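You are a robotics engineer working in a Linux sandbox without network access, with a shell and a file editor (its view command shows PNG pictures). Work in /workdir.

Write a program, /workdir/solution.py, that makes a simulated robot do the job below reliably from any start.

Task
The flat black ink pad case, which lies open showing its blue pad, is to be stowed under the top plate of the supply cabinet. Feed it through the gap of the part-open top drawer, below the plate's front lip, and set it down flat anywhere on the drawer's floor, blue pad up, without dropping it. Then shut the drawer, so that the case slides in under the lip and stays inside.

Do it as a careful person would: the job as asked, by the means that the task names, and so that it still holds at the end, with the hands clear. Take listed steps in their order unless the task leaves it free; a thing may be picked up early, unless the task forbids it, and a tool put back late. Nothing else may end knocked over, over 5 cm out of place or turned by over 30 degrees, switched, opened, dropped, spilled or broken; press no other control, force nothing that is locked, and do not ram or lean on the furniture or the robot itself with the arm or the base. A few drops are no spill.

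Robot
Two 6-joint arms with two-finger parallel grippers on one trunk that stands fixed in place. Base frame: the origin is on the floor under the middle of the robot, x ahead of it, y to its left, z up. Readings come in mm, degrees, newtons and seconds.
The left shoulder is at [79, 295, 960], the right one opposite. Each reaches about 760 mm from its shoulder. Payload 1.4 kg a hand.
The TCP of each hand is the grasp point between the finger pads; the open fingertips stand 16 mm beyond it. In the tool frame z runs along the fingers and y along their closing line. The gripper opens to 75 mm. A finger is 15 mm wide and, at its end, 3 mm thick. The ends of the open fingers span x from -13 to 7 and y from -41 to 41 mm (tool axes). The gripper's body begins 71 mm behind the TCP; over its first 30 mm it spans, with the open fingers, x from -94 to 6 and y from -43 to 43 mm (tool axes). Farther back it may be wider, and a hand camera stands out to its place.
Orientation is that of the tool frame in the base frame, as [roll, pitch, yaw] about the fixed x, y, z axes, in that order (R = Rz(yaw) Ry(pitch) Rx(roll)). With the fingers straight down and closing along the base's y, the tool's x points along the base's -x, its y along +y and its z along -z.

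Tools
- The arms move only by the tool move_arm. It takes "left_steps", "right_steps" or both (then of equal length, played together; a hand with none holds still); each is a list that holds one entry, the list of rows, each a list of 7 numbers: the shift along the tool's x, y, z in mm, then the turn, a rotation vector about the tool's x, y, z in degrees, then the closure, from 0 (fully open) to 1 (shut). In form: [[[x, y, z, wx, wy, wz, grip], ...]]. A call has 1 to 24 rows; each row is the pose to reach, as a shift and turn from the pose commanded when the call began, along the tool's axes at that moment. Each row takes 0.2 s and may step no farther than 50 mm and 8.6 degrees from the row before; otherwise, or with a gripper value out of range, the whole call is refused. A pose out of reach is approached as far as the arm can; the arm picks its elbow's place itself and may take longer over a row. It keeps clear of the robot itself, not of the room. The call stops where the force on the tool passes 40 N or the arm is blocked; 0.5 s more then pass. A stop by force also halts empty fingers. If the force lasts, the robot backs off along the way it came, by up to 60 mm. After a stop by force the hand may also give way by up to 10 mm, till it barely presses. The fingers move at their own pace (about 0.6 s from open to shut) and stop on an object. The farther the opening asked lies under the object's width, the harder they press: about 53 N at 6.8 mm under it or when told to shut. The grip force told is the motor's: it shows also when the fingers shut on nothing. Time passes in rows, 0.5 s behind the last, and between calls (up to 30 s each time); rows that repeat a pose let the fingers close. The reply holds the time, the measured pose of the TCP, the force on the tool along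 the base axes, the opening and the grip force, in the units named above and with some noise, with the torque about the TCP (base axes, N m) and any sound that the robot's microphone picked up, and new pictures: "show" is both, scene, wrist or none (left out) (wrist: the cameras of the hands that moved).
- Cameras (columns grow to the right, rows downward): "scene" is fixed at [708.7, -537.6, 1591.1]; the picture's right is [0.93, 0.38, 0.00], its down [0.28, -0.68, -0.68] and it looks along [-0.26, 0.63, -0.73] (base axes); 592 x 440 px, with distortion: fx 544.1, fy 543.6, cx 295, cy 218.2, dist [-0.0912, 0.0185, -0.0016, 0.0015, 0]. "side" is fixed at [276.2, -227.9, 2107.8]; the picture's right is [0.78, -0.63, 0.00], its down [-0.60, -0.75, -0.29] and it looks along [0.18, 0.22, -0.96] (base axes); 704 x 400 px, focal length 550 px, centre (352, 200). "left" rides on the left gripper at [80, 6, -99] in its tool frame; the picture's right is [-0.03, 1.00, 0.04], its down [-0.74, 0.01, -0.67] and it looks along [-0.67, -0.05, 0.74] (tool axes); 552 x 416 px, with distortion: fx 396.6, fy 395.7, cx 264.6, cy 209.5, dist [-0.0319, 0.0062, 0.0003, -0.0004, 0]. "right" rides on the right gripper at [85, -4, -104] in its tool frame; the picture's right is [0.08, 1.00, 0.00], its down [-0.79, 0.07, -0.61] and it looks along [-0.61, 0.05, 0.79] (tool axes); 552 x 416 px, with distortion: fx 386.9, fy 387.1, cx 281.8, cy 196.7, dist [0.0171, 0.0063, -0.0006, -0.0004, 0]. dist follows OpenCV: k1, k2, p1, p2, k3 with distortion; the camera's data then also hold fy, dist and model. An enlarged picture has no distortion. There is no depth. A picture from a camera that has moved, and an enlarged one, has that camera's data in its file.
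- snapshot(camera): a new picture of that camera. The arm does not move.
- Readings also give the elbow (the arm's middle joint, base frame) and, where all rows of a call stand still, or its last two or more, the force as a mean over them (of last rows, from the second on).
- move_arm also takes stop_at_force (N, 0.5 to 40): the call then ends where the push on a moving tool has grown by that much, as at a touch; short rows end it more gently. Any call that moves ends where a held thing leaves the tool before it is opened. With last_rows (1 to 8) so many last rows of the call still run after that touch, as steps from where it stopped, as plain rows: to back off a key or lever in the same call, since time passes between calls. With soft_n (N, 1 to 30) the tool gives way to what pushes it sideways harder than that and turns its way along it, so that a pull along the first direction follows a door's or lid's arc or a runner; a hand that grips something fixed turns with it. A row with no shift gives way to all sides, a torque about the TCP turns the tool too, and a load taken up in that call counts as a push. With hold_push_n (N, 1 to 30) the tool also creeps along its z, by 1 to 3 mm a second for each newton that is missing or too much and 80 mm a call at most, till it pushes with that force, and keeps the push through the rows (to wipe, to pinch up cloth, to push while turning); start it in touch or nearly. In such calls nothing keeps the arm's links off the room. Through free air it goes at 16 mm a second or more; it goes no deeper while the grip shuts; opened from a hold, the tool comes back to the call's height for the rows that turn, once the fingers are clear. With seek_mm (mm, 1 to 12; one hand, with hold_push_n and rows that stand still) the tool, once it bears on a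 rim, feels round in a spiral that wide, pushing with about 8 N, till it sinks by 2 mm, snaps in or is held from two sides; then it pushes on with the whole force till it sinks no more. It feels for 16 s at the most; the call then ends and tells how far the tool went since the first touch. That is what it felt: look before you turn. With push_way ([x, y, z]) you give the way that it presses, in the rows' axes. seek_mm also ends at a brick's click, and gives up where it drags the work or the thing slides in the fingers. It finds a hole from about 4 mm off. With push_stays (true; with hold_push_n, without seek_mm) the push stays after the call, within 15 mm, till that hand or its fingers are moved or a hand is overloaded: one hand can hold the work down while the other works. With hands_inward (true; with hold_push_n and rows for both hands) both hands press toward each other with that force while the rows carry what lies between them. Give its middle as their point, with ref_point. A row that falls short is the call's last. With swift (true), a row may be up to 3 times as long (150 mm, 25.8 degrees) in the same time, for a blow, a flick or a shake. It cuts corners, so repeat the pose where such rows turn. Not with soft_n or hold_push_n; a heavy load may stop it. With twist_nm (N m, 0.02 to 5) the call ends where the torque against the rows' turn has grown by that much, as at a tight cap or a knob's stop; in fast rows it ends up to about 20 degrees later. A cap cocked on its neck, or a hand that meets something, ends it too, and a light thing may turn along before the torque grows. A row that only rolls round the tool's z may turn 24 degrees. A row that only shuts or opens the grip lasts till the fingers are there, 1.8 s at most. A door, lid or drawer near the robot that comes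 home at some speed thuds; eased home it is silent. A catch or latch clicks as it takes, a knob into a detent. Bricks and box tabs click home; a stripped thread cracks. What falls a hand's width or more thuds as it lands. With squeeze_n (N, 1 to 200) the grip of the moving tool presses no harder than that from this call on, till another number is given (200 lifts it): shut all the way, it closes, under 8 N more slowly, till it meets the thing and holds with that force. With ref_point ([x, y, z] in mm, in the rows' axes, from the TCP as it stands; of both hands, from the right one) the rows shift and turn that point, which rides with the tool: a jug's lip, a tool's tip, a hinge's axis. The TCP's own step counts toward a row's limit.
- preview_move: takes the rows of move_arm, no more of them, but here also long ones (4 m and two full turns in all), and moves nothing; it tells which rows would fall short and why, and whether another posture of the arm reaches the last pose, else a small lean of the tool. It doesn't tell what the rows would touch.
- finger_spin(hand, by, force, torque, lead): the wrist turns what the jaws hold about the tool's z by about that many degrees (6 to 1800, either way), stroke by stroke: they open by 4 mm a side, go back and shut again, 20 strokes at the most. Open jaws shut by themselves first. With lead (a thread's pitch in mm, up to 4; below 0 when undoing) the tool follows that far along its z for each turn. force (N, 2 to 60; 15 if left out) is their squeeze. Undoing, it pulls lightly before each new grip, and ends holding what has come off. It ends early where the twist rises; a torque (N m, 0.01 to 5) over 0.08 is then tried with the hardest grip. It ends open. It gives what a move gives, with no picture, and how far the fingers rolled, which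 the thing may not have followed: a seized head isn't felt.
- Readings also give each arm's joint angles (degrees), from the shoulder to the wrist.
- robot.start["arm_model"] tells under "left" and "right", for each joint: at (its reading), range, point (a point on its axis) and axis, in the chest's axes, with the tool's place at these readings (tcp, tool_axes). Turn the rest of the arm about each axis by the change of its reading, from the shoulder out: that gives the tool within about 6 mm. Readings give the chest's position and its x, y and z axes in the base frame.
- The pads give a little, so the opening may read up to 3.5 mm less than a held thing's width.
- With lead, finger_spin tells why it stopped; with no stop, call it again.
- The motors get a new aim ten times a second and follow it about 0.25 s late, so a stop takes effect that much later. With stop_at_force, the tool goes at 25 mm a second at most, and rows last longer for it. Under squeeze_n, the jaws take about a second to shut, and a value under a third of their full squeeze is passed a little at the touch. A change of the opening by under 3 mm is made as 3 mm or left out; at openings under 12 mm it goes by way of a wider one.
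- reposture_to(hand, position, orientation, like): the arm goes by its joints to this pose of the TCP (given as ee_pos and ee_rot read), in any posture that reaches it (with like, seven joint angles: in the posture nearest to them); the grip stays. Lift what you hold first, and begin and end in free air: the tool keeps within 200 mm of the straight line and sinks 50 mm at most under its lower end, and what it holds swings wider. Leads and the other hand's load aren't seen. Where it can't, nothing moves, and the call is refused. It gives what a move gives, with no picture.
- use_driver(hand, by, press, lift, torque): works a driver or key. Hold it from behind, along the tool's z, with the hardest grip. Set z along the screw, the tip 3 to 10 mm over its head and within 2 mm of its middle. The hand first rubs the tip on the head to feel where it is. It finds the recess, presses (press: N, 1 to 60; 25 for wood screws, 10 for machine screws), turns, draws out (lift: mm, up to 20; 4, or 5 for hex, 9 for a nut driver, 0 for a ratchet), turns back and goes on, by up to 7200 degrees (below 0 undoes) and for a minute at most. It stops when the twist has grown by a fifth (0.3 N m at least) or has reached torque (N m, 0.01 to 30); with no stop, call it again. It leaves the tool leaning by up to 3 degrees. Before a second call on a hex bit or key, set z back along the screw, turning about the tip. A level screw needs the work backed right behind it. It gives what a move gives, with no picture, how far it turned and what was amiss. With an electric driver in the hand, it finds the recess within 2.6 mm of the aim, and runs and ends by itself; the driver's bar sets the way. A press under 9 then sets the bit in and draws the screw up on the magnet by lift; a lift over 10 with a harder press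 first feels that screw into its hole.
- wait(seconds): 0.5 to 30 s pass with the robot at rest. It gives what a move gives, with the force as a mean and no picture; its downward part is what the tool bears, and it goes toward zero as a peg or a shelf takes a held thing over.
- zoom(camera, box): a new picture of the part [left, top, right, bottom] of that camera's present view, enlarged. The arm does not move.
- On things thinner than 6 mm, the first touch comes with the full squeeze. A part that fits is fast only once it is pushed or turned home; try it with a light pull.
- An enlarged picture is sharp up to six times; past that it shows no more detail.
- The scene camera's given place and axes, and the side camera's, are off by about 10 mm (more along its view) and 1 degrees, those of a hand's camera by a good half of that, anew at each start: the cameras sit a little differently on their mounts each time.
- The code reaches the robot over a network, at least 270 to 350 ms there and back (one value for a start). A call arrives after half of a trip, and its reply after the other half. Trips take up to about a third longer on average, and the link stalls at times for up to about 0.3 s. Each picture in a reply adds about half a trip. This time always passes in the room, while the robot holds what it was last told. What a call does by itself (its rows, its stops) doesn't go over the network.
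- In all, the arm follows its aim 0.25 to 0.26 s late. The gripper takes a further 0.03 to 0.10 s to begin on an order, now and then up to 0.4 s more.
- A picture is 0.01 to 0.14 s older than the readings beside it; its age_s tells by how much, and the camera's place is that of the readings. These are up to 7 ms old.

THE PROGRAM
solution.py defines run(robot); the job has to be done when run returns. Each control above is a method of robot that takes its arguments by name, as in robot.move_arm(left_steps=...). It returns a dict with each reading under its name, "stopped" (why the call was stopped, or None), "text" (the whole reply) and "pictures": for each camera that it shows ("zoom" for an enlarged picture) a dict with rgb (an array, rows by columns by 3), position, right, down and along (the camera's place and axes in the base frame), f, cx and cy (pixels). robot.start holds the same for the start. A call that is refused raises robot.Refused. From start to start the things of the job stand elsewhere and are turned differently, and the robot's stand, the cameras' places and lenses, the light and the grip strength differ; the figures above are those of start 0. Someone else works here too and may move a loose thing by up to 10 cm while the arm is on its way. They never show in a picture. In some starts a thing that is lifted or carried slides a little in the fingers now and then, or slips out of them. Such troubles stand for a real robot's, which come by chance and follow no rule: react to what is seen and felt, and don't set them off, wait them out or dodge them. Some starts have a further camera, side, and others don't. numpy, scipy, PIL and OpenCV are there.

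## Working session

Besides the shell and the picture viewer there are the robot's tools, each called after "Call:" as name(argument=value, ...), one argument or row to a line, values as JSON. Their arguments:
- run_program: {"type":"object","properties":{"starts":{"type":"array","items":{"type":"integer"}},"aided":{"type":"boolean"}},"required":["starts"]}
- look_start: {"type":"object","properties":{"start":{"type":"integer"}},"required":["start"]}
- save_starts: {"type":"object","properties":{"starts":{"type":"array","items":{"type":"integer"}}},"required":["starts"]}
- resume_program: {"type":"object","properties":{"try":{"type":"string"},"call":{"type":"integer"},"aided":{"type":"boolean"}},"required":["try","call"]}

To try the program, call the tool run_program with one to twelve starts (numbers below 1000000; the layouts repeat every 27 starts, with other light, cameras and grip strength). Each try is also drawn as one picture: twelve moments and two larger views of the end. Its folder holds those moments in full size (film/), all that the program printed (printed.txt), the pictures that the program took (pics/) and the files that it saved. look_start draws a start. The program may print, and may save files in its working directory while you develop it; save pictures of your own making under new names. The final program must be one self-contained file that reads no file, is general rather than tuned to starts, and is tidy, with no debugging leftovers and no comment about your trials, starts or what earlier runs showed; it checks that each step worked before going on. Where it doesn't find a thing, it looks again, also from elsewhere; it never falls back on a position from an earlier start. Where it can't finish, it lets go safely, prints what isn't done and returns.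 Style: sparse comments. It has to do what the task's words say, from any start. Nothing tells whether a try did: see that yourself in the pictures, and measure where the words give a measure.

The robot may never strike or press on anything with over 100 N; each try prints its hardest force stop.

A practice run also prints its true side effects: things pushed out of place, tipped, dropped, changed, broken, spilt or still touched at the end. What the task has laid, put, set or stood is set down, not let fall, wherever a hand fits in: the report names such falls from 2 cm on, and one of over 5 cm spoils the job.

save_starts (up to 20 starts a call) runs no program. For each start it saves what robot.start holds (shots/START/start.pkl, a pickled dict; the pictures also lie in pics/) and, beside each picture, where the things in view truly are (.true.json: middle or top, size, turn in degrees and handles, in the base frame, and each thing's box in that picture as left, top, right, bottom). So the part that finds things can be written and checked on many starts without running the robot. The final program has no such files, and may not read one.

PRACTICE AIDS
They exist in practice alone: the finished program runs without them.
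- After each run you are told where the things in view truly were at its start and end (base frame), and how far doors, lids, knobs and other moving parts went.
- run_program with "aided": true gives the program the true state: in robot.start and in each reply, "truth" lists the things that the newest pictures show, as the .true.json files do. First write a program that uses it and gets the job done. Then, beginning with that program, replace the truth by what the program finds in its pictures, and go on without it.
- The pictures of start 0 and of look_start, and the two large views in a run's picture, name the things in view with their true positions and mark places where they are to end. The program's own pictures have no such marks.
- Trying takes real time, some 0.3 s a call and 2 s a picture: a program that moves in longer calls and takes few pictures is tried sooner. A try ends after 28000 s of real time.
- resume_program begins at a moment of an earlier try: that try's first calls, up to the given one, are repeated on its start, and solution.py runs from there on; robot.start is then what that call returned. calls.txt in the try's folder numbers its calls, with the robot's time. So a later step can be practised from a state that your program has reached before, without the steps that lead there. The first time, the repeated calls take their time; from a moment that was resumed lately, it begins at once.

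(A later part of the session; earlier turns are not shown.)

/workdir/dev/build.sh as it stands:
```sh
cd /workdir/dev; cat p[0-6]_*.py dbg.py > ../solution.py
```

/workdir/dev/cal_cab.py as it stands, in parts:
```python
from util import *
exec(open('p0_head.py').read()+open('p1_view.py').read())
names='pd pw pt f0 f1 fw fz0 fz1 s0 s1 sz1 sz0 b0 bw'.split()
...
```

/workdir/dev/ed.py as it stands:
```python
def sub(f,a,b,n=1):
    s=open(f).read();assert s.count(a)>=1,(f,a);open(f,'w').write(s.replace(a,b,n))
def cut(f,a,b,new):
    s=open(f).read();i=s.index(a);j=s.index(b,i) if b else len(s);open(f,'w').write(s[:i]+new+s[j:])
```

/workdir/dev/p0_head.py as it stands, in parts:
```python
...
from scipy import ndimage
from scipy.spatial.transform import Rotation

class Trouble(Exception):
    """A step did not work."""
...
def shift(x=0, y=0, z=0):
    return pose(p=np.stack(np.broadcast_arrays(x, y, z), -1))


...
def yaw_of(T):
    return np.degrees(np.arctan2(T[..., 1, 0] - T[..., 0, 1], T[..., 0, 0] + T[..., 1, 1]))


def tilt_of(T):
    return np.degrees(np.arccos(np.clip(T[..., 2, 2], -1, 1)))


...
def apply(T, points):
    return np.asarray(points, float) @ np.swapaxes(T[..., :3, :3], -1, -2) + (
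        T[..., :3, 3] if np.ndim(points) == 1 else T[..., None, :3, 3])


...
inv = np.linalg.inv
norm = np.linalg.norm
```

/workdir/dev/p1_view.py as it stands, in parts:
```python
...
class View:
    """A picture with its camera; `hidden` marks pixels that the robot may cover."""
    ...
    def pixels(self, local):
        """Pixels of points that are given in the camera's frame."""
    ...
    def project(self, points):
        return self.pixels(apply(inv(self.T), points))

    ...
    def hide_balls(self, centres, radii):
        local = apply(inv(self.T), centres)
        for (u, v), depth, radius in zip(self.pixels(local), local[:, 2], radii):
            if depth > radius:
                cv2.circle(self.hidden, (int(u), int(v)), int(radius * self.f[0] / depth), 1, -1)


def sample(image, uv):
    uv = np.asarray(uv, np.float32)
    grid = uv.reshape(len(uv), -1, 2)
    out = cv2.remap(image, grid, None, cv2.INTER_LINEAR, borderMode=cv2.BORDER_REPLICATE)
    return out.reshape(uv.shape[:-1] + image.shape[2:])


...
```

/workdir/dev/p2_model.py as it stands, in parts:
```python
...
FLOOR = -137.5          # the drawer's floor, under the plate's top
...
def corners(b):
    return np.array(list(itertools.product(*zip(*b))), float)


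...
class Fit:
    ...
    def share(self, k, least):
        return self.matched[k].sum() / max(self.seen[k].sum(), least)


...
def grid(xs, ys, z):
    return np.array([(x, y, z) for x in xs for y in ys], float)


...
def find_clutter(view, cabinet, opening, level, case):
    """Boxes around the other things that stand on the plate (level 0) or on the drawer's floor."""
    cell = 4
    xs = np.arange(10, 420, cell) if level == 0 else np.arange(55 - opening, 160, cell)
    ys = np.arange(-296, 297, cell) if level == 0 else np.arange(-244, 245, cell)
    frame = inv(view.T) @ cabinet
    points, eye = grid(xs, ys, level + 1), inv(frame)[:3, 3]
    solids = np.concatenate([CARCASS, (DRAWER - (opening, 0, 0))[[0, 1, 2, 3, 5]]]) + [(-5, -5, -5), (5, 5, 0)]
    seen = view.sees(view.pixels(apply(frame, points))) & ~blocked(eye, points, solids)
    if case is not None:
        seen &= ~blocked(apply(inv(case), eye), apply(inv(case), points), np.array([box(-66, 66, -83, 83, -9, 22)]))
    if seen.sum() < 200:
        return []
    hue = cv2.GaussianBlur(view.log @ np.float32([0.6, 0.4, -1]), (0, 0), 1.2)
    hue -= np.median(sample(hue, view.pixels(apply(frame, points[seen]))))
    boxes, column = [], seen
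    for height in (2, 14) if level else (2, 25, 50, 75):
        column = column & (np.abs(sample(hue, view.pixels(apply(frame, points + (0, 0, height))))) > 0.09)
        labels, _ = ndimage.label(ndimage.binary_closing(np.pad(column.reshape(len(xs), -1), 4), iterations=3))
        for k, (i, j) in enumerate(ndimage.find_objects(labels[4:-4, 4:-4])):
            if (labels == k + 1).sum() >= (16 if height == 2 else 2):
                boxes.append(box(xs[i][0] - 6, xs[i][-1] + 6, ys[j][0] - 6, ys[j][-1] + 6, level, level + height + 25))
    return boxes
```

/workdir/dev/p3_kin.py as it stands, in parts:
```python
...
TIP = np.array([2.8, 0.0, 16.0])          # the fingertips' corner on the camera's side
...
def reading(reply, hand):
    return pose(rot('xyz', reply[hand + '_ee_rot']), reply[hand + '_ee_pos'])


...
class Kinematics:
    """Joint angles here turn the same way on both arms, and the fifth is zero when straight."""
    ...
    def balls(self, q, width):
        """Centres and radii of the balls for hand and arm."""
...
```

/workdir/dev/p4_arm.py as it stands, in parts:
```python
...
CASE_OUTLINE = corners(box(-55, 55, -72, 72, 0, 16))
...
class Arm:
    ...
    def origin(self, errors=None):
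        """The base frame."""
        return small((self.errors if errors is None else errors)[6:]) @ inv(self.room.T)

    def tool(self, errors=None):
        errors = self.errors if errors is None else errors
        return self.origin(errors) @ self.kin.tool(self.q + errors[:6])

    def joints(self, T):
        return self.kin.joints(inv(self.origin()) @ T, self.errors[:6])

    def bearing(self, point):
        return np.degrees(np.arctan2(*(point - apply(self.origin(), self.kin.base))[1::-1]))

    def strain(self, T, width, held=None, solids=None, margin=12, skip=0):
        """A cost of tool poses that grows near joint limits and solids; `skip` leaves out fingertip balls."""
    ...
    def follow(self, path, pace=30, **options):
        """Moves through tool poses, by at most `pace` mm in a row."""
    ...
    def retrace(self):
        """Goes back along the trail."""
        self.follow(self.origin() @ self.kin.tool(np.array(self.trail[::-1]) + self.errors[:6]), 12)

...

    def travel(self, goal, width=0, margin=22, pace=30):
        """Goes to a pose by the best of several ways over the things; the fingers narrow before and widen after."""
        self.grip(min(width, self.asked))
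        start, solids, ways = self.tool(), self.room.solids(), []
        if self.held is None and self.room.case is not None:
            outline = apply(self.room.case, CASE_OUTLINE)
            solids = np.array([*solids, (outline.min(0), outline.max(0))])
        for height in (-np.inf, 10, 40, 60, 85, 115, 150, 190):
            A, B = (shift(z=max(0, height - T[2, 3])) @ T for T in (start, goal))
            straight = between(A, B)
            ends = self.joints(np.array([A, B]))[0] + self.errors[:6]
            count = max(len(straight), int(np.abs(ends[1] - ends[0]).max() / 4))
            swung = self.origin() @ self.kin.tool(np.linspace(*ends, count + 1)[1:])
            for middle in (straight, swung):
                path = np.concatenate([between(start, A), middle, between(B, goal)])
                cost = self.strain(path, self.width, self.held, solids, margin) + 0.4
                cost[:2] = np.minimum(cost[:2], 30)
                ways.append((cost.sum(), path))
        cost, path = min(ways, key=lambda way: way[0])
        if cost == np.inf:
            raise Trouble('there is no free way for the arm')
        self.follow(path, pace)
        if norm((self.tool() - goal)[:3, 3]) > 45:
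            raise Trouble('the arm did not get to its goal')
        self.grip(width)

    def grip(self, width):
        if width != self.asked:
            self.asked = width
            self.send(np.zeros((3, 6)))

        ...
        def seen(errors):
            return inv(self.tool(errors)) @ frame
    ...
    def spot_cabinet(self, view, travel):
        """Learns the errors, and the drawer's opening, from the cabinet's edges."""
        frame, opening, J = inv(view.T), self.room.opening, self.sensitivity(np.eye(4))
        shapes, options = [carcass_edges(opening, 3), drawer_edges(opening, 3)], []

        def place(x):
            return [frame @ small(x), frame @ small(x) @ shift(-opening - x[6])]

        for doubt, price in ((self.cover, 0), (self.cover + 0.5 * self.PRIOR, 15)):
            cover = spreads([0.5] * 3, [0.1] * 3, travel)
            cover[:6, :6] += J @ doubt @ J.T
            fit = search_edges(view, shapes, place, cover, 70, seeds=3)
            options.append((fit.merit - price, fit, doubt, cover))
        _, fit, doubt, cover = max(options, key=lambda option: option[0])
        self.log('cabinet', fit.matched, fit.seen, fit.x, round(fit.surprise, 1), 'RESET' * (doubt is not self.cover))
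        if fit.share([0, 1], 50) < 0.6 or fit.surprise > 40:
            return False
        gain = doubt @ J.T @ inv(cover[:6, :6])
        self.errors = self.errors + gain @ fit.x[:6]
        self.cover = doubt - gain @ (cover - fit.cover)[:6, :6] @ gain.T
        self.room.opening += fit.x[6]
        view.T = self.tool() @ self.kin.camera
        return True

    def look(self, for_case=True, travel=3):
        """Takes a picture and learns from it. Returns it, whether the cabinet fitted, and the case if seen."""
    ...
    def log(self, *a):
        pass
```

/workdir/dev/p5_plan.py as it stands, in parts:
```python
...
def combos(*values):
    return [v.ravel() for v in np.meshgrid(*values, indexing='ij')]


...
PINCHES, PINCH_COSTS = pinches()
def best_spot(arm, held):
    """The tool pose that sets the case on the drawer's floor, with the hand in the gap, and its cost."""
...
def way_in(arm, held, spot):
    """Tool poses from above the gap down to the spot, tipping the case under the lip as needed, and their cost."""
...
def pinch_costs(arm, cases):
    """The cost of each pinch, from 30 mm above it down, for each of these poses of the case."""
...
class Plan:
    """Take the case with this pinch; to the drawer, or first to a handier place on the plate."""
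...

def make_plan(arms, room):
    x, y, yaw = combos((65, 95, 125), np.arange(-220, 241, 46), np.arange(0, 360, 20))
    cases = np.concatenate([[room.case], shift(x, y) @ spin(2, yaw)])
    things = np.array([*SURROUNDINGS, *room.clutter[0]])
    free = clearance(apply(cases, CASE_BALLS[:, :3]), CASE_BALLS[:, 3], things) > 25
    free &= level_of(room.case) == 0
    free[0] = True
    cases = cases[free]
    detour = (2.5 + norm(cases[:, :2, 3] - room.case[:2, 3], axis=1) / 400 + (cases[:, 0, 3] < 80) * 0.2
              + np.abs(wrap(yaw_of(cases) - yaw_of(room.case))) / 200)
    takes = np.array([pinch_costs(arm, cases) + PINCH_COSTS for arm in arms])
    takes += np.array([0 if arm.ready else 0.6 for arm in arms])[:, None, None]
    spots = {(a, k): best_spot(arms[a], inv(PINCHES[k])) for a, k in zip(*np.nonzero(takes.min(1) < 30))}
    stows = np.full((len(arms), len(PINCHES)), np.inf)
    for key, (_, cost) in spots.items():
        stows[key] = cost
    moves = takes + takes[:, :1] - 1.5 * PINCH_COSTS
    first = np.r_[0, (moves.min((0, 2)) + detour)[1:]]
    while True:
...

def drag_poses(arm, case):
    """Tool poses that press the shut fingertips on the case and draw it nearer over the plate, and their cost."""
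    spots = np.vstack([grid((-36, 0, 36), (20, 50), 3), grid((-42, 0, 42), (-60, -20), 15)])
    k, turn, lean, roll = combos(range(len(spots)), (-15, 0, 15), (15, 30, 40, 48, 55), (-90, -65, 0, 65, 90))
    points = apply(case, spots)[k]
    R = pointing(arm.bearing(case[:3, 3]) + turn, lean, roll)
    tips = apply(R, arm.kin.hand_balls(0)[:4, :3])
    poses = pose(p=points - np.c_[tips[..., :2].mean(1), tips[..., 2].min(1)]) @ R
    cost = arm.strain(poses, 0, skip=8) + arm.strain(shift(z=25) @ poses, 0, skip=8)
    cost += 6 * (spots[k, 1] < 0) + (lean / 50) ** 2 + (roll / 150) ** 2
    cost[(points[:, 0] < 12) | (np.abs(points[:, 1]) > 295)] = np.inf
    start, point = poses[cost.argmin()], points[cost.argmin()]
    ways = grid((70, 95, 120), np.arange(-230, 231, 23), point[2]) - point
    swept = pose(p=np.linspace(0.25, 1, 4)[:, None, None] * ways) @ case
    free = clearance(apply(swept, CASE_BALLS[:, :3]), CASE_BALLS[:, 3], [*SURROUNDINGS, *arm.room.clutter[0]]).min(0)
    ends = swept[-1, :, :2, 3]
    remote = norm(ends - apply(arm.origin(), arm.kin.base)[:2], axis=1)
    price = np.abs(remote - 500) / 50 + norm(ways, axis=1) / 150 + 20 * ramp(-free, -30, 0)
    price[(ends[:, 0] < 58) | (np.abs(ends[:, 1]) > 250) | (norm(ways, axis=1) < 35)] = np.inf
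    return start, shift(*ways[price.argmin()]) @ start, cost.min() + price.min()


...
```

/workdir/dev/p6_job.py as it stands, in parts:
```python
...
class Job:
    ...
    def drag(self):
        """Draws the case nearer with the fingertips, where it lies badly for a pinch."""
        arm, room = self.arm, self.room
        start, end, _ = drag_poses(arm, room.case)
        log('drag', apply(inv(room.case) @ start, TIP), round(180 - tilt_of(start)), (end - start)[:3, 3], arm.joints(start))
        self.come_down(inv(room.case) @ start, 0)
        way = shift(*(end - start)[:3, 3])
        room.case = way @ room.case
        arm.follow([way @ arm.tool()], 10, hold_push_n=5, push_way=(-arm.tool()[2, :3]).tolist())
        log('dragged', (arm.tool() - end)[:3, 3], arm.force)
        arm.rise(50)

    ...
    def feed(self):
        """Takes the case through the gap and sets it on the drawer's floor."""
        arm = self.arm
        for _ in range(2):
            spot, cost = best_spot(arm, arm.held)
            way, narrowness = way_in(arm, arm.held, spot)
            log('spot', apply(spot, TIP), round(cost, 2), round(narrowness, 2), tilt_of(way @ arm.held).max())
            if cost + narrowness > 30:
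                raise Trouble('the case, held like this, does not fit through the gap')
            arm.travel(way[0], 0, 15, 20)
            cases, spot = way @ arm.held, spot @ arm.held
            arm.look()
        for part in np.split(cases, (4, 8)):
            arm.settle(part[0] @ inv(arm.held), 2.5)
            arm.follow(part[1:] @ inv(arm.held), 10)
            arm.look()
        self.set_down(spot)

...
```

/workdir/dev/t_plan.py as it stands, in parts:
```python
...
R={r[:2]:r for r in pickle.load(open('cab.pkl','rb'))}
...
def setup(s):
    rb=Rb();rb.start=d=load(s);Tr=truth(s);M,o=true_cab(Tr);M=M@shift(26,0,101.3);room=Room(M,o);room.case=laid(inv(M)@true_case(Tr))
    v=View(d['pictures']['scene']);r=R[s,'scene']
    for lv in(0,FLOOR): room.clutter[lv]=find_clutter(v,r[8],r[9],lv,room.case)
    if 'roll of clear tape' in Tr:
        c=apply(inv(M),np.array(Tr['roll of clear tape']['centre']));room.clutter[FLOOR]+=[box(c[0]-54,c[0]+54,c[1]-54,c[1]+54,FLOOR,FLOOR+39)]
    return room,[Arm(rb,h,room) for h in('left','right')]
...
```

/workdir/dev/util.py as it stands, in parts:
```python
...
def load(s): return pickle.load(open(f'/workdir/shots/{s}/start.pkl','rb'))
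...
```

View /workdir/pics/a.png

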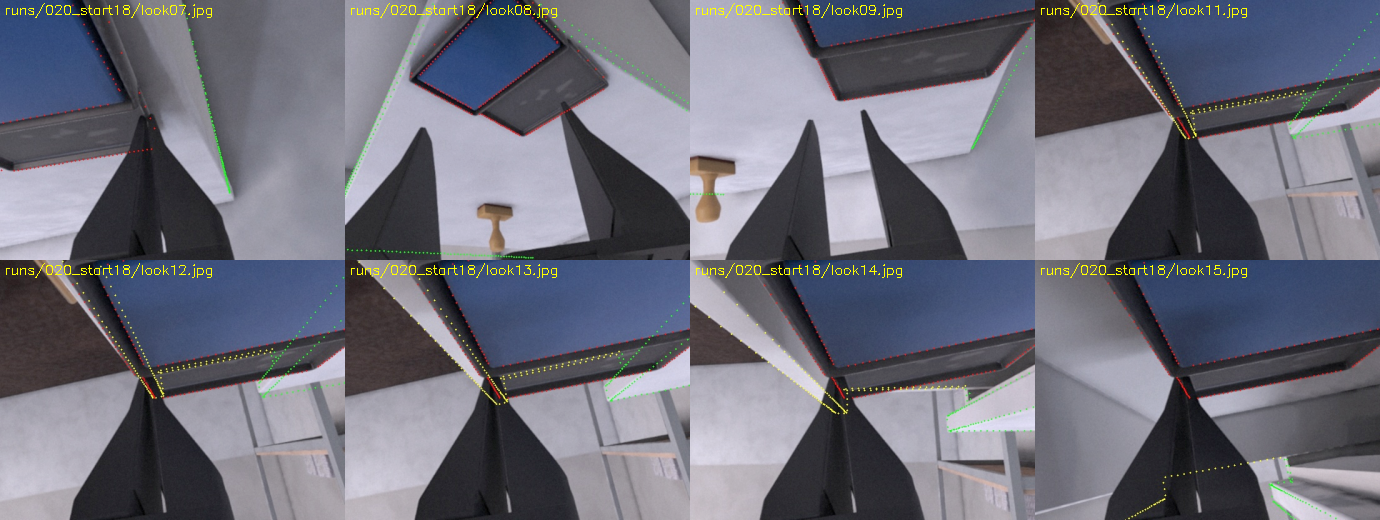

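```bash
cd /workdir/dev && python3 - <<'E'
from ed import *
f='p4_arm.py'
sub('p0_head.py',"from scipy.spatial","from scipy.sparse.csgraph import dijkstra\nfrom scipy.spatial")
cut(f,"    def travel(","    def grip",'''    def route(self, stations, solids, margin):
        """The best way from the first set of joint angles to the second, by way of any of the others, or None."""
        def leg(a, b):
            length = max(norm(places[a] - places[b]), 3 * np.abs(stations[a] - stations[b]).max())
            return np.linspace(stations[a], stations[b], 2 + int(length / 12))

        places, pairs = self.pose_at(stations)[:, :3, 3], np.triu_indices(len(stations), 1)
        legs = [leg(a, b) for a, b in zip(*pairs)]
        poses = self.pose_at(np.vstack(legs))
        cost = self.strain(poses, self.width, self.held, solids, margin) + 0.4
        leaving = norm(poses[:, :3, 3] - places[0], axis=1) < 15
        cost[leaving] = np.minimum(cost[leaving], 30)
        graph = np.zeros((len(stations),) * 2)
        graph[pairs] = np.add.reduceat(cost, np.cumsum([0, *map(len, legs[:-1])]))
        costs, onward = dijkstra(graph, directed=False, indices=1, return_predecessors=True)
        if costs[0] == np.inf:
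            return None
        way = [0]
        while way[-1] != 1:
            way.append(onward[way[-1]])
        return self.pose_at(np.vstack([leg(a, b)[1:] for a, b in zip(way, way[1:])]))

    def travel(self, goal, width=0, margin=22, pace=30):
        """Goes to a pose, over or round the things; the fingers narrow before that and widen after it."""
        self.grip(min(width, self.asked))
        solids = self.room.solids()
        if self.held is None and self.room.case is not None:
            outline = apply(self.room.case, CASE_OUTLINE)
            solids = np.array([*solids, (outline.min(0), outline.max(0))])
        ends = [self.tool(), goal]
        lifted = [shift(z=z - T[2, 3]) @ T for T in ends for z in (0, 35, 65, 100, 150) if z > T[2, 3] + 8]
        stations, room = self.joints(np.array(ends + lifted))
        if room[1] < 0:
            raise Trouble('the goal is out of reach')
        stations[2:] = np.clip(stations[2:], self.kin.low + 10, self.kin.high - 10)
        path = self.route(stations, solids, margin)
        if path is None:
            more = np.linspace(*stations[:2], 600) + np.random.default_rng(0).normal(0, 22, (600, 6))
            more = more[self.strain(self.pose_at(more), self.width, self.held, solids, margin) < 1]
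            path = self.route(np.vstack([stations, more[::1 + len(more) // 30]]), solids, margin)
        if path is None:
            raise Trouble('there is no free way for the arm')
        self.follow(path, pace)
        if norm((self.tool() - goal)[:3, 3]) > 45:
            raise Trouble('the arm did not get to its goal')
        self.grip(width)

''')
sub(f,'''    def joints(self, T):
''','''    def pose_at(self, q):
        return self.origin() @ self.kin.tool(q + self.errors[:6])

    def joints(self, T):
''')
sub(f,"self.origin() @ self.kin.tool(np.array(self.trail[::-1]) + self.errors[:6])","self.pose_at(np.array(self.trail[::-1]))")
sub(f,"if fit.share([0, 1], 50) < 0.6 or fit.surprise > 40:","if fit.share([0, 1], 50) < 0.56 + 0.015 * fit.surprise:")
f='p6_job.py'
cut(f,"        for _ in range(2):\n            spot, cost","        for part in np.split",'''        above = best_spot(arm, arm.held)[0]
        above[2, 3] += 45 - FLOOR
        if arm.strain(above[None], 2, arm.held)[0] < 3:
            arm.travel(above, 0, 15, 20)
            arm.look()
        spot, cost = best_spot(arm, arm.held)
        way, narrowness = way_in(arm, arm.held, spot)
        log('spot', apply(spot, TIP), round(cost, 2), round(narrowness, 2), tilt_of(way @ arm.held).max())
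        if cost + narrowness > 30:
            raise Trouble('the case, held like this, does not fit through the gap')
        arm.travel(way[0], 0, 15, 20)
        cases, spot = way @ arm.held, spot @ arm.held
        arm.look()
''')
sub(f,"        arm.follow([way @ arm.tool()], 10, hold_push_n=5, push_way=(-arm.tool()[2, :3]).tolist())\n","""        end = way @ arm.tool()
        for _ in range(2):
            arm.follow([shift(*(end - arm.tool())[:2, 3]) @ arm.tool()], 10, hold_push_n=4,
                       push_way=(-arm.tool()[2, :3]).tolist())
""")
f='p5_plan.py'
cut(f,"    spots = np.vstack([grid((-36","    points = apply(case",'''    spots = np.vstack([grid((-47, -32, 0, 32, 47), (18, 45, 63), 4), grid((-48, -30, 0, 30, 48), (-65, -40, -15), 15)])
    k, turn, lean, roll = combos(range(len(spots)), (-10, 0, 10), (15, 30, 40, 48, 54, 58), (-100, -75, 0, 75, 100))
''')
sub(f,"cost += 6 * (spots[k, 1] < 0) +","cost += 6 * (spots[k, 1] < 0) + 1.5 * (np.abs(spots[k, :2]) > (40, 55)).sum(1) +")
cut(f,"    ways = grid((70","    swept =","    ways = grid((58, 75, 95, 120), np.arange(-240, 241, 20), 0) - case[:3, 3]\n")
cut(f,"    price[(ends","    return start","    price[(point[0] + ways[:, 0] < 15 + np.minimum(0.25 * np.abs(ways[:, 1]), 45)) | (norm(ways, axis=1) < 25)] = np.inf\n")
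sub(f,"np.abs(remote - 500) / 50","np.abs(remote - 500) / 30")
E
sh build.sh; python3 t_plan.py "range(100)" 100
```

```text
18 yaw48 o185 d622 t1 push[0.5, 0.2] [18.9 DRAG l c7.8 [-37.  20.] L40 [-53. 114.]] c101.4 l 54,24 L36 [-70.  -0.] 0.1 0.3 tilt10
19 yaw3 o175 d684 t1 push[0.2, 0.4] [12.5 DRAG l c6.5 [38. 44.] L40 [-10.  37.]] c118.5 l -54,24 L50 STOP [ 65. 240.]
20 yaw51 o151 d551 t1 push[0.5, 0.2] [9.4 DRAG l c0.8 [-35.  14.] L30 [-27.  38.]] c105.5 l 54,24 L41 [-61.   0.] 1.7 2.6 tilt25
21 yaw-89 o212 d749 t1 push[inf, 1.1] [None DRAG r c6.0 [-28.  49.] L54 [  11. -160.]] c102.2 r 0,70 L36 [-80.   0.] 0.0 0.3 tilt15
37 yaw46 o153 d635 t0 push[0.5, 0.2] [None DRAG l c4.1 [-37.  20.] L40 [-28.  44.]] c121.8 l 54,24 L50 STOP [ 65. 102.]
38 yaw-87 o206 d777 t1 push[inf, 0.8] [None DRAG r c9.5 [-34.  40.] L58 [  14. -153.]] c102.7 r 0,70 L41 [-78.   0.] 0.1 0.3 tilt15
39 yaw-47 o164 d910 t0 push[0.2, 0.5] [None DRAG l cinf [-47.  24.] L15 [ -49. -273.]] c108.3 r 28,70 L41 STOP [  65. -220.]
40 yaw6 o185 d725 t1 push[0.3, inf] [None DRAG l c7.8 [-36.  22.] L58 [-39. -62.]] c110.8 l -54,24 L60 STOP [ 65. -82.]
41 yaw-45 o220 d687 t1 push[0.2, inf] [8.0 DRAG l c6.6 [-35.  17.] L54 [  2. -85.]] c107.3 l -28,70 L50 STOP [  65. -220.]
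48 yaw-89 o218 d749 t1 push[inf, 1.2] [None DRAG r c6.0 [-28.  49.] L54 [  11. -160.]] c102.2 r 0,70 L36 [-83.   0.] 0.0 0.3 tilt10
50 yaw46 o185 d644 t1 push[0.4, inf] [8.0 DRAG l c2.3 [-36.  46.] L40 [-54. 131.]] c107.2 l 0,70 L29 STOP [ 95. 240.]
54 yaw-90 o185 d624 t1 push[0.7, 1.4] [37.7 DRAG r c2.1 [-38.  19.] L40 [  23. -120.]] c101.1 r -54,24 L29 [-70.  -0.] 0.1 0.3 tilt15
63 yaw-46 o156 d813 t1 push[inf, 0.2] [None DRAG l cinf [-50.  13.] L15 [ -7. -42.]] NONE
69 yaw47 o185 d648 t0 push[0.5, 0.3] [None DRAG l c9.0 [-6. 18.] L48 [-57. 120.]] c104.2 l 54,24 L41 [-94.  25.] 1.6 1.4 tilt5
72 yaw48 o154 d649 t1 push[0.4, 0.2] [None DRAG l c2.4 [-37.  20.] L48 [-53. 153.]] c104.7 l 54,24 L41 [-62.   0.] 1.5 2.0 tilt25
86 yaw-95 o220 d806 t1 push[inf, 0.4] [None DRAG l cinf [-46.  24.] L15 [ -34. -466.]] c101.8 r 54,24 L3 [-96. -50.] 0.0 0.8 tilt0
89 yaw-91 o185 d731 t1 push[inf, 0.5] [None DRAG r c4.0 [-34.  39.] L48 [  49. -360.]] c101.2 r 54,24 L29 [-70.  -0.] 0.1 0.3 tilt10
94 yaw6 o185 d725 t1 push[0.3, inf] [None DRAG l c7.8 [-36.  22.] L58 [-39. -62.]] c108.7 l -54,24 L60 STOP [ 65. -82.]
95 yaw-90 o222 d650 t1 push[inf, 1.2] [None DRAG r c2.4 [-36.  22.] L40 [  22. -167.]] c101.3 r -54,24 L29 [-96. -25.] 0.0 0.5 tilt30
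96 yaw47 o172 d648 t0 push[0.5, 0.2] [None DRAG l c2.7 [-6. 18.] L48 [-58. 121.]] c108.3 l 54,24 L36 STOP [ 95. 240.]
97 yaw49 o185 d654 t1 push[0.5, 0.2] [None DRAG l c2.4 [-35.  48.] L40 [ 10. 180.]] NONE
99 yaw48 o150 d649 t1 push[0.4, 0.2] [None DRAG l c2.4 [-37.  21.] L40 [-53. 154.]] c105.7 l 54,24 L41 [-61.   0.] 1.7 2.7 tilt25
[  1.7   2.6   6.9 105.8] 15
```

```bash
cd /workdir/dev && python3 - <<'E'
from t_plan import *
room,arms=setup(97);a=arms[0];st,en,c=drag_poses(a,room.case);room.case=shift(*(en-st)[:3,3])@room.case
print(room.case[:3,3],yaw_of(room.case),a.bearing(room.case[:3,3]),apply(a.origin(),a.kin.base),np.array(room.clutter[0]).reshape(-1,6))
print(a.joints(room.case@PINCHES)[1].reshape(-1,8)[[0,1,4,5,8,9]])
print(pinch_costs(a,room.case[None]).reshape(-1,8)[[0,1,4,5,8,9]])
for k in np.argsort(pinch_costs(a,room.case[None])[0])[:6]:
    sp,c=best_spot(a,inv(PINCHES[k]));print(k,c,way_in(a,inv(PINCHES[k]),sp)[1])
print(np.array(room.clutter[FLOOR]).reshape(-1,6))
n=0
for s in range(100):
    room,arms=setup(s);B=np.array(room.clutter[0]).reshape(-1,6)
    if (B[:,0]<170).any():print(s,B[B[:,0]<170])
E
```

```text
[ 95. 240.   0.] -11.460848258516554 -48.718639591708474 [-243.2  625.2   52.5] [[204  50   0 348 150  27]
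 [204  50   0 320 130  50]
 [204  50   0 292 110  75]
 [204  50   0 264  86 100]]
[[ -7.2 -10.8 -18.5 -31.2 -35.7 -39.1 -45.6 -53.4]
 [  3.1  15.8  26.2  34.7  42.   47.3  44.7  35.3]
 [-20.7 -33.  -45.4 -56.5 -66.1 -72.8 -84.4 -96.2]
 [-40.3 -28.4 -16.5  -5.9   3.4   9.9  21.6  32.6]
 [ -8.9  11.7  30.6  43.4  54.3  62.1  59.3  53.2]
 [-29.1 -31.6 -34.5 -37.3 -43.1 -51.8 -66.3 -80.3]]
[[  inf   inf   inf   inf   inf   inf   inf   inf]
 [408.9   0.1   0.    0.    0.    0.    0.    0. ]
 [  inf   inf   inf   inf   inf   inf   inf   inf]
 [  inf   inf   inf   inf  21.9   0.9   0.    0.1]
 [  inf   4.7   4.2   4.2   4.2   4.2   4.2   4.2]
 [  inf   inf   inf   inf   inf   inf   inf   inf]]
27 5.829892521053555 inf
99 inf inf
11 inf inf
28 1.0545721551023854 inf
26 inf inf
29 1.0900496667349429 inf
[[ -17.    62.  -137.5   75.   194.  -110.5]
 [ -17.    62.  -137.5   75.   186.   -98.5]
 [  -9.5   65.8 -137.5   98.5  173.8  -98.5]]
16 [[   8 -302    0   36 -290   50]
 [   8 -302    0   36 -290   75]
 [   8 -302    0   36 -290  100]]
25 [[  4  30   0 140  90  27]
 [  4  30   0 136  90  50]
 [  4  30   0 116  90  75]
 [  4  30   0  88  78 100]]
37 [[  4 246   0  52 302  27]]
```

```bash
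cd /workdir/dev && python3 - <<'E'
from t_plan import *
ims=[]
for s in(25,37,16):
    room,arms=setup(s);v=View(load(s)['pictures']['scene']);im=v.rgb[...,::-1].copy();r=R[s,'scene']
    for a in arms:c,rr=a.kin.balls(a.q,75);v.hide_balls(c,rr+16)
    for B,col in((room.clutter[0],(0,0,255)),(find_clutter(v,r[8],r[9],0,room.case),(0,255,0))):
      for b in B:
        for p in v.project(apply(r[8],corners(b))):cv2.circle(im,tuple(p.astype(int).tolist()),2,col,-1)
    ims.append(cv2.resize(im,None,fx=.75,fy=.75))
cv2.imwrite('../pics/a.png',np.hstack(ims))
E
```

```text
(no output)
```

View /workdir/pics/a.png

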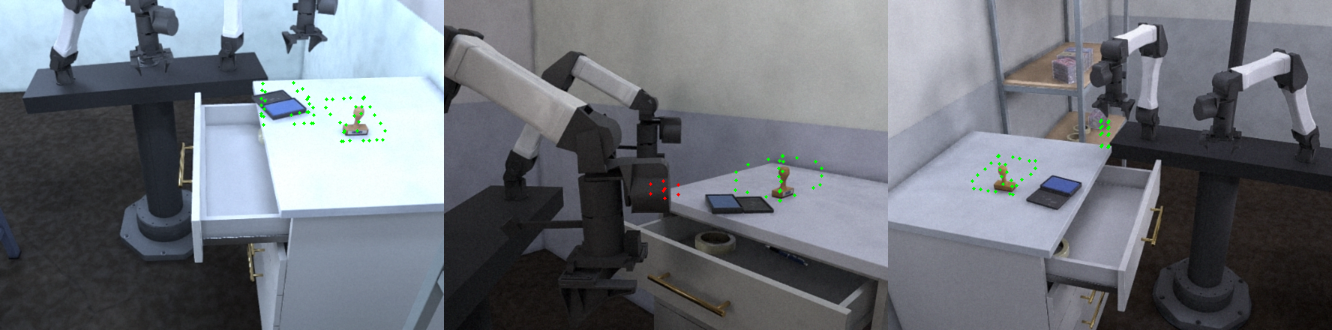

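```bash
cd /workdir/dev && python3 - <<'E'
from ed import *
f='p2_model.py'
sub(f,"""    if seen.sum() < 200:
""","""    if level:
        seen &= sample(view.rgb, view.pixels(apply(frame, points))).max(1) < 250
    if seen.sum() < 200:
""")
sub(f,"""        column = column & (np.abs(sample(hue, view.pixels(apply(frame, points + (0, 0, height))))) > 0.09)
""","""        uv = view.pixels(apply(frame, points + (0, 0, height)))
        column = column & (np.abs(sample(hue, uv)) > (0.09 if level else 0.22))
""")
sub(f,"xs = np.arange(10, 420, cell)","xs = np.arange(20, 420, cell)")
sub(f,"np.arange(-296, 297, cell)","np.arange(-284, 285, cell)")
f='p5_plan.py'
cut(f,"    takes = np.array([pinch_costs","def drag_poses",'''    grasps = list(itertools.product(arms, PINCHES))
    takes = np.hstack([pinch_costs(arm, cases) + 0.25 * PINCH_COSTS + 0.6 * (not arm.ready) for arm in arms])

    every = np.arange(len(cases))
    reached, first = np.where(every, np.inf, 0), np.zeros((len(cases), 2), int)
    for _ in range(2):
        holding = takes + reached[:, None]
        moved = holding.min(0) + takes + detour[:, None]
        k = moved.argmin(1)
        source, better = holding.argmin(0)[k], moved.min(1) < reached
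        first[better] = np.where(source[:, None], first[source], np.c_[k, every])[better]
        reached = np.minimum(reached, moved.min(1))

    holding = takes + reached[:, None] + 0.75 * np.tile(PINCH_COSTS, len(arms))
    best, plan = 60, None
    for k in np.argsort(holding.min(0)):
        (arm, pinch), cost, c = grasps[k], holding[:, k].min(), holding[:, k].argmin()
        if cost < best:
            spot, extra = best_spot(arm, inv(pinch))
            cost += extra
        if cost < best:
            cost += way_in(arm, inv(pinch), spot)[1]
        if cost < best:
            best, plan = cost, Plan(cost, *grasps[first[c, 0]], cases[first[c, 1]]) if c else Plan(cost, arm, pinch)
    return plan


''')
sub(f,"def make_plan(arms, room):\n",'def make_plan(arms, room):\n    """The first move of the easiest way into the drawer, with up to two stopovers; None if there is none."""\n')
sub('t_plan.py',"r=R[s,'scene']\n","r=R[s,'scene']\n    for h in('left','right'):k=Kinematics(d,h);c,rr=k.balls(k.joints(reading(d,h))[0],75);v.hide_balls(c,rr+16)\n")
E
sh build.sh; python3 t_plan.py "range(100)" 7; python3 - <<'E'
from t_plan import *
o=[]
for s in range(100):
    room,arms=setup(s);B=np.array(room.clutter[0]).reshape(-1,6)
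    if (B[:,0]<170).any():print(s,B[B[:,0]<170])
    o.append(B[:,5].max() if len(B) else 0)
print([(s,v) for s,v in enumerate(o) if v<100])
E
```

```text
18 yaw48 o185 d622 t0 push[0.5, 0.2] [18.9 DRAG l c6.4 [-37.  20.] L40 [-53. 114.]] c101.4 l 54,24 L36 [-70.  -0.] 0.1 0.3 tilt10
19 yaw3 o175 d684 t0 push[0.2, 0.4] [12.5 DRAG l c6.5 [38. 44.] L40 [-10.  37.]] c113.8 l 54,24 L50 STOP [ 65. 240.]
20 yaw51 o151 d551 t1 push[0.5, 0.2] [9.4 DRAG l c0.8 [-35.  14.] L30 [-27.  38.]] c105.5 l 54,24 L41 [-61.   0.] 1.7 2.6 tilt25
21 yaw-89 o212 d749 t0 push[inf, 1.1] [None DRAG r c6.0 [-28.  49.] L54 [  11. -160.]] c102.2 r 0,70 L36 [-80.   0.] 0.0 0.3 tilt15
37 yaw46 o153 d635 t1 push[0.5, 0.2] [11.7 DRAG l c2.0 [-37.  20.] L40 [-28. 144.]] c107.7 l 54,24 L41 [-70.  25.] 2.1 4.5 tilt20
38 yaw-87 o206 d777 t0 push[inf, 0.8] [None DRAG r c7.1 [-34.  40.] L58 [  39. -353.]] c101.1 r 54,24 L29 [-78. -50.] 0.0 0.3 tilt0
39 yaw-47 o164 d910 t0 push[0.2, 0.5] [None DRAG l cinf [-47.  24.] L15 [ -49. -273.]] c108.3 r 28,70 L41 STOP [  65. -220.]
40 yaw6 o185 d725 t0 push[0.3, inf] [None DRAG l c7.8 [-36.  22.] L58 [-39. -62.]] c110.8 l -54,24 L60 STOP [ 65. -82.]
41 yaw-45 o220 d687 t0 push[0.2, inf] [8.0 DRAG l c6.6 [-35.  17.] L54 [  2. -85.]] c107.3 l -28,70 L50 STOP [  65. -220.]
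48 yaw-89 o218 d749 t0 push[inf, 1.2] [None DRAG r c6.0 [-28.  49.] L54 [  11. -160.]] c102.2 r 0,70 L36 [-83.   0.] 0.0 0.3 tilt10
50 yaw46 o185 d644 t0 push[0.4, inf] [8.0 DRAG l c2.3 [-36.  46.] L40 [-54. 131.]] c107.2 l 0,70 L29 STOP [ 95. 240.]
54 yaw-90 o185 d624 t0 push[0.7, 1.4] [37.7 DRAG r c2.0 [-38.  19.] L40 [  48. -140.]] c101.1 r -54,24 L29 [-70.  -0.] 0.1 0.3 tilt15
63 yaw-46 o156 d813 t0 push[inf, 0.2] [None DRAG l cinf [-50.  13.] L15 [ -7. -42.]] NONE
69 yaw47 o185 d648 t0 push[0.5, 0.3] [None DRAG l c4.2 [-6. 18.] L48 [-57. 120.]] c104.2 l 54,24 L41 [-94.  25.] 1.6 1.4 tilt5
72 yaw48 o154 d649 t0 push[0.4, 0.2] [None DRAG l c2.4 [-37.  20.] L48 [-53. 153.]] c104.7 l 54,24 L41 [-62.   0.] 1.5 2.0 tilt25
76 yaw45 o185 d553 t1 push[0.5, 0.2] c7.2 l -54,24 L36 STOP [ 95. 240.]
81 yaw45 o162 d666 t0 push[0.4, 0.4] c7.1 l -54,48 L41 [-67.  50.] 0.9 3.8 tilt10
86 yaw-95 o220 d806 t0 push[inf, 0.4] [None DRAG l cinf [-46.  24.] L15 [ -34. -486.]] c101.4 r -54,24 L36 [-96.   0.] 0.0 0.3 tilt0
89 yaw-91 o185 d731 t0 push[inf, 0.5] [None DRAG r c4.0 [-34.  39.] L48 [  49. -360.]] c101.2 r 54,24 L29 [-70.  -0.] 0.1 0.3 tilt10
94 yaw6 o185 d725 t0 push[0.3, inf] [None DRAG l c7.8 [-36.  22.] L58 [-39. -62.]] c108.7 l -54,24 L60 STOP [ 65. -82.]
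95 yaw-90 o222 d650 t0 push[inf, 1.2] [None DRAG r c2.4 [-36.  22.] L40 [  22. -167.]] c101.3 r -54,24 L29 [-96. -25.] 0.0 0.5 tilt30
96 yaw47 o172 d648 t0 push[0.5, 0.2] [None DRAG l c2.7 [-6. 18.] L48 [-58. 121.]] c108.3 l 54,24 L36 STOP [ 95. 240.]
97 yaw49 o185 d654 t1 push[0.5, 0.2] [None DRAG l c2.4 [-35.  48.] L40 [ 10. 180.]] NONE
99 yaw48 o150 d649 t0 push[0.4, 0.2] [None DRAG l c2.4 [-37.  21.] L40 [-53. 154.]] c105.7 l 54,24 L41 [-61.   0.] 1.7 2.7 tilt25
[  1.7   2.6   6.9 105.8] 14
[(5, np.int64(75)), (25, 0), (78, np.int64(75))]
```

Call:
run_program(
  starts=[21,54,51,59,20,37],
)

```text
start 21: the program ran to its end; ended at 189 s after 90 calls; force stops 0; side effects: none; picture: runs/021_start21/film.png
truly, at the start (base frame, mm): ink pad middle [795.0, -443.0, 911.0], turned 33.0 degrees; top supply cabinet drawer middle [574.0, -369.0, 784.0], slid to 211.6 (shut 0.0, open 475.0); notebook cover middle [404.0, -465.0, 629.0], turned to -0.0 degrees (shut 0.0, open 185.0); sample notebook middle [403.0, -463.0, 625.0], turned -80.0 degrees; rubber stamp middle [579.0, -608.0, 942.0], turned -90.0 degrees
truly, at the end (base frame, mm): ink pad middle [599.0, -558.0, 773.0], turned 1.0 degrees; top supply cabinet drawer middle [575.0, -580.0, 784.0], slid to -0.0 (shut 0.0, open 475.0); rubber stamp middle [579.0, -608.0, 942.0], turned -90.0 degrees
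truly, parts that move: top supply cabinet drawer slides from 0 (shut) to 475 (open) mm: 211.6 at the start, 0 to 211.6 on the way, -0 at the end; notebook cover turns from 0 (shut) to 185 (open) degrees: -0 at the start, -0 to -0 on the way, -0 at the end; second supply cabinet drawer slides from 0 (shut) to 475 (open) mm: 0 at the start, 0 to 0 on the way, 0 at the end; third supply cabinet drawer slides from 0 (shut) to 475 (open) mm: 0 at the start, 0 to 0 on the way, 0 at the end
Trying again: the case is no longer where it was

start 54: the program ran to its end; ended at 165 s after 78 calls; force stops 0; side effects: none; picture: runs/021_start54/film.png
truly, at the start (base frame, mm): ink pad middle [677.0, -392.0, 899.0], turned -86.0 degrees; top supply cabinet drawer inside top [596.0, -420.0, 754.0], turned 180.0 degrees; top supply cabinet drawer middle [596.0, -353.0, 772.0], slid to 185.0 (shut 0.0, open 475.0); rubber stamp middle [555.0, -565.0, 930.0], turned -90.0 degrees; pen middle [551.0, -474.0, 759.0], turned 2.0 degrees; notebook cover middle [423.0, -447.0, 617.0], turned to -0.0 degrees (shut 0.0, open 185.0)
truly, at the end (base frame, mm): ink pad middle [569.0, -492.0, 762.0], turned -90.0 degrees; top supply cabinet drawer middle [595.0, -538.0, 772.0], slid to -0.0 (shut 0.0, open 475.0); rubber stamp middle [555.0, -565.0, 930.0], turned -90.0 degrees
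truly, parts that move: top supply cabinet drawer slides from 0 (shut) to 475 (open) mm: 185 at the start, -0 to 185 on the way, -0 at the end; notebook cover turns from 0 (shut) to 185 (open) degrees: -0 at the start, -0 to -0 on the way, -0 at the end; second supply cabinet drawer slides from 0 (shut) to 475 (open) mm: 0 at the start, 0 to 0 on the way, 0 at the end; third supply cabinet drawer slides from 0 (shut) to 475 (open) mm: 0 at the start, 0 to 0 on the way, 0 at the end
Trying again: the case is no longer where it was

start 51: the program ran to its end; ended at 123 s after 58 calls; force stops 0; side effects: none; picture: runs/021_start51/film.png
truly, at the start (base frame, mm): ink pad middle [584.0, 269.0, 899.0], turned 64.0 degrees; top supply cabinet drawer middle [721.0, 146.0, 772.0], slid to 149.8 (shut 0.0, open 475.0)
truly, at the end (base frame, mm): ink pad middle [796.0, 184.0, 762.0], turned 40.0 degrees; top supply cabinet drawer middle [824.0, 256.0, 772.0], slid to -0.0 (shut 0.0, open 475.0); rubber stamp middle [720.0, 390.0, 930.0], turned 47.0 degrees
truly, parts that move: top supply cabinet drawer slides from 0 (shut) to 475 (open) mm: 149.8 at the start, -0 to 149.8 on the way, -0 at the end; second supply cabinet drawer slides from 0 (shut) to 475 (open) mm: 0 at the start, 0 to 0 on the way, 0 at the end; third supply cabinet drawer slides from 0 (shut) to 475 (open) mm: 0 at the start, 0 to 0 on the way, 0 at the end

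start 59: the program ran to its end; ended at 234 s after 113 calls; force stops 0; side effects: none; picture: runs/021_start59/film.png
truly, at the start (base frame, mm): ink pad middle [476.0, 168.0, 902.0], turned -93.0 degrees; top supply cabinet drawer inside top [660.0, 4.0, 756.0], turned -49.0 degrees; top supply cabinet drawer middle [610.0, -39.0, 775.0], slid to 158.2 (shut 0.0, open 475.0); roll of clear tape middle [537.0, 116.0, 768.0], turned 81.0 degrees
truly, at the end (base frame, mm): ink pad middle [679.0, 29.0, 764.0], turned -145.0 degrees; top supply cabinet drawer middle [730.0, 64.0, 775.0], slid to 0.0 (shut 0.0, open 475.0)
truly, parts that move: top supply cabinet drawer slides from 0 (shut) to 475 (open) mm: 158.2 at the start, -0 to 158.2 on the way, 0 at the end; second supply cabinet drawer slides from 0 (shut) to 475 (open) mm: 0 at the start, 0 to 0 on the way, 0 at the end; third supply cabinet drawer slides from 0 (shut) to 475 (open) mm: 0 at the start, 0 to 0 on the way, 0 at the end
Trying again: the case is no longer where it was
Trying again: the case is no longer where it was
Trying again: there is no free way for the arm
Trying again: the case is no longer where it was
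Trying again: there is no free way for the arm

start 20: the program ran to its end; ended at 159 s after 78 calls; force stops 0; side effects: none; picture: runs/021_start20/film.png
truly, at the start (base frame, mm): ink pad middle [609.0, 252.0, 896.0], turned -59.0 degrees; top supply cabinet drawer middle [670.0, 133.0, 769.0], slid to 150.8 (shut 0.0, open 475.0); roll of clear tape middle [571.0, 274.0, 762.0], turned 91.0 degrees; rubber stamp middle [788.0, 266.0, 927.0], turned 51.0 degrees
truly, at the end (base frame, mm): ink pad middle [721.0, 207.0, 758.0], turned -136.0 degrees; top supply cabinet drawer middle [765.0, 250.0, 769.0], slid to -0.0 (shut 0.0, open 475.0)
truly, parts that move: top supply cabinet drawer slides from 0 (shut) to 475 (open) mm: 150.8 at the start, -0 to 150.8 on the way, -0 at the end; second supply cabinet drawer slides from 0 (shut) to 475 (open) mm: 0 at the start, 0 to 0 on the way, 0 at the end; third supply cabinet drawer slides from 0 (shut) to 475 (open) mm: 0 at the start, 0 to 0 on the way, 0 at the end

start 37: the program ran to its end; ended at 185 s after 92 calls; force stops 0; side effects: none; picture: runs/021_start37/film.png
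truly, at the start (base frame, mm): ink pad middle [675.0, 140.0, 904.0], turned -84.0 degrees; top supply cabinet drawer inside top [762.0, 120.0, 758.0], turned -44.0 degrees; top supply cabinet drawer middle [716.0, 72.0, 777.0], slid to 152.9 (shut 0.0, open 475.0); roll of clear tape middle [630.0, 220.0, 770.0], turned 86.0 degrees; rubber stamp middle [803.0, 238.0, 935.0], turned 46.0 degrees; pen middle [804.0, 163.0, 763.0], turned 124.0 degrees
truly, at the end (base frame, mm): ink pad middle [763.0, 151.0, 766.0], turned -141.0 degrees; top supply cabinet drawer middle [822.0, 182.0, 777.0], slid to -0.0 (shut 0.0, open 475.0)
truly, parts that move: top supply cabinet drawer slides from 0 (shut) to 475 (open) mm: 152.9 at the start, -0 to 152.9 on the way, -0 at the end; second supply cabinet drawer slides from 0 (shut) to 475 (open) mm: 0 at the start, 0 to 0 on the way, 0 at the end; notebook cover turns from 0 (shut) to 185 (open) degrees: -0 at the start, -0 to -0 on the way, -0 at the end; third supply cabinet drawer slides from 0 (shut) to 475 (open) mm: 0 at the start, 0 to 0 on the way, 0 at the end
Trying again: the case, held like this, does not fit through the gap
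```

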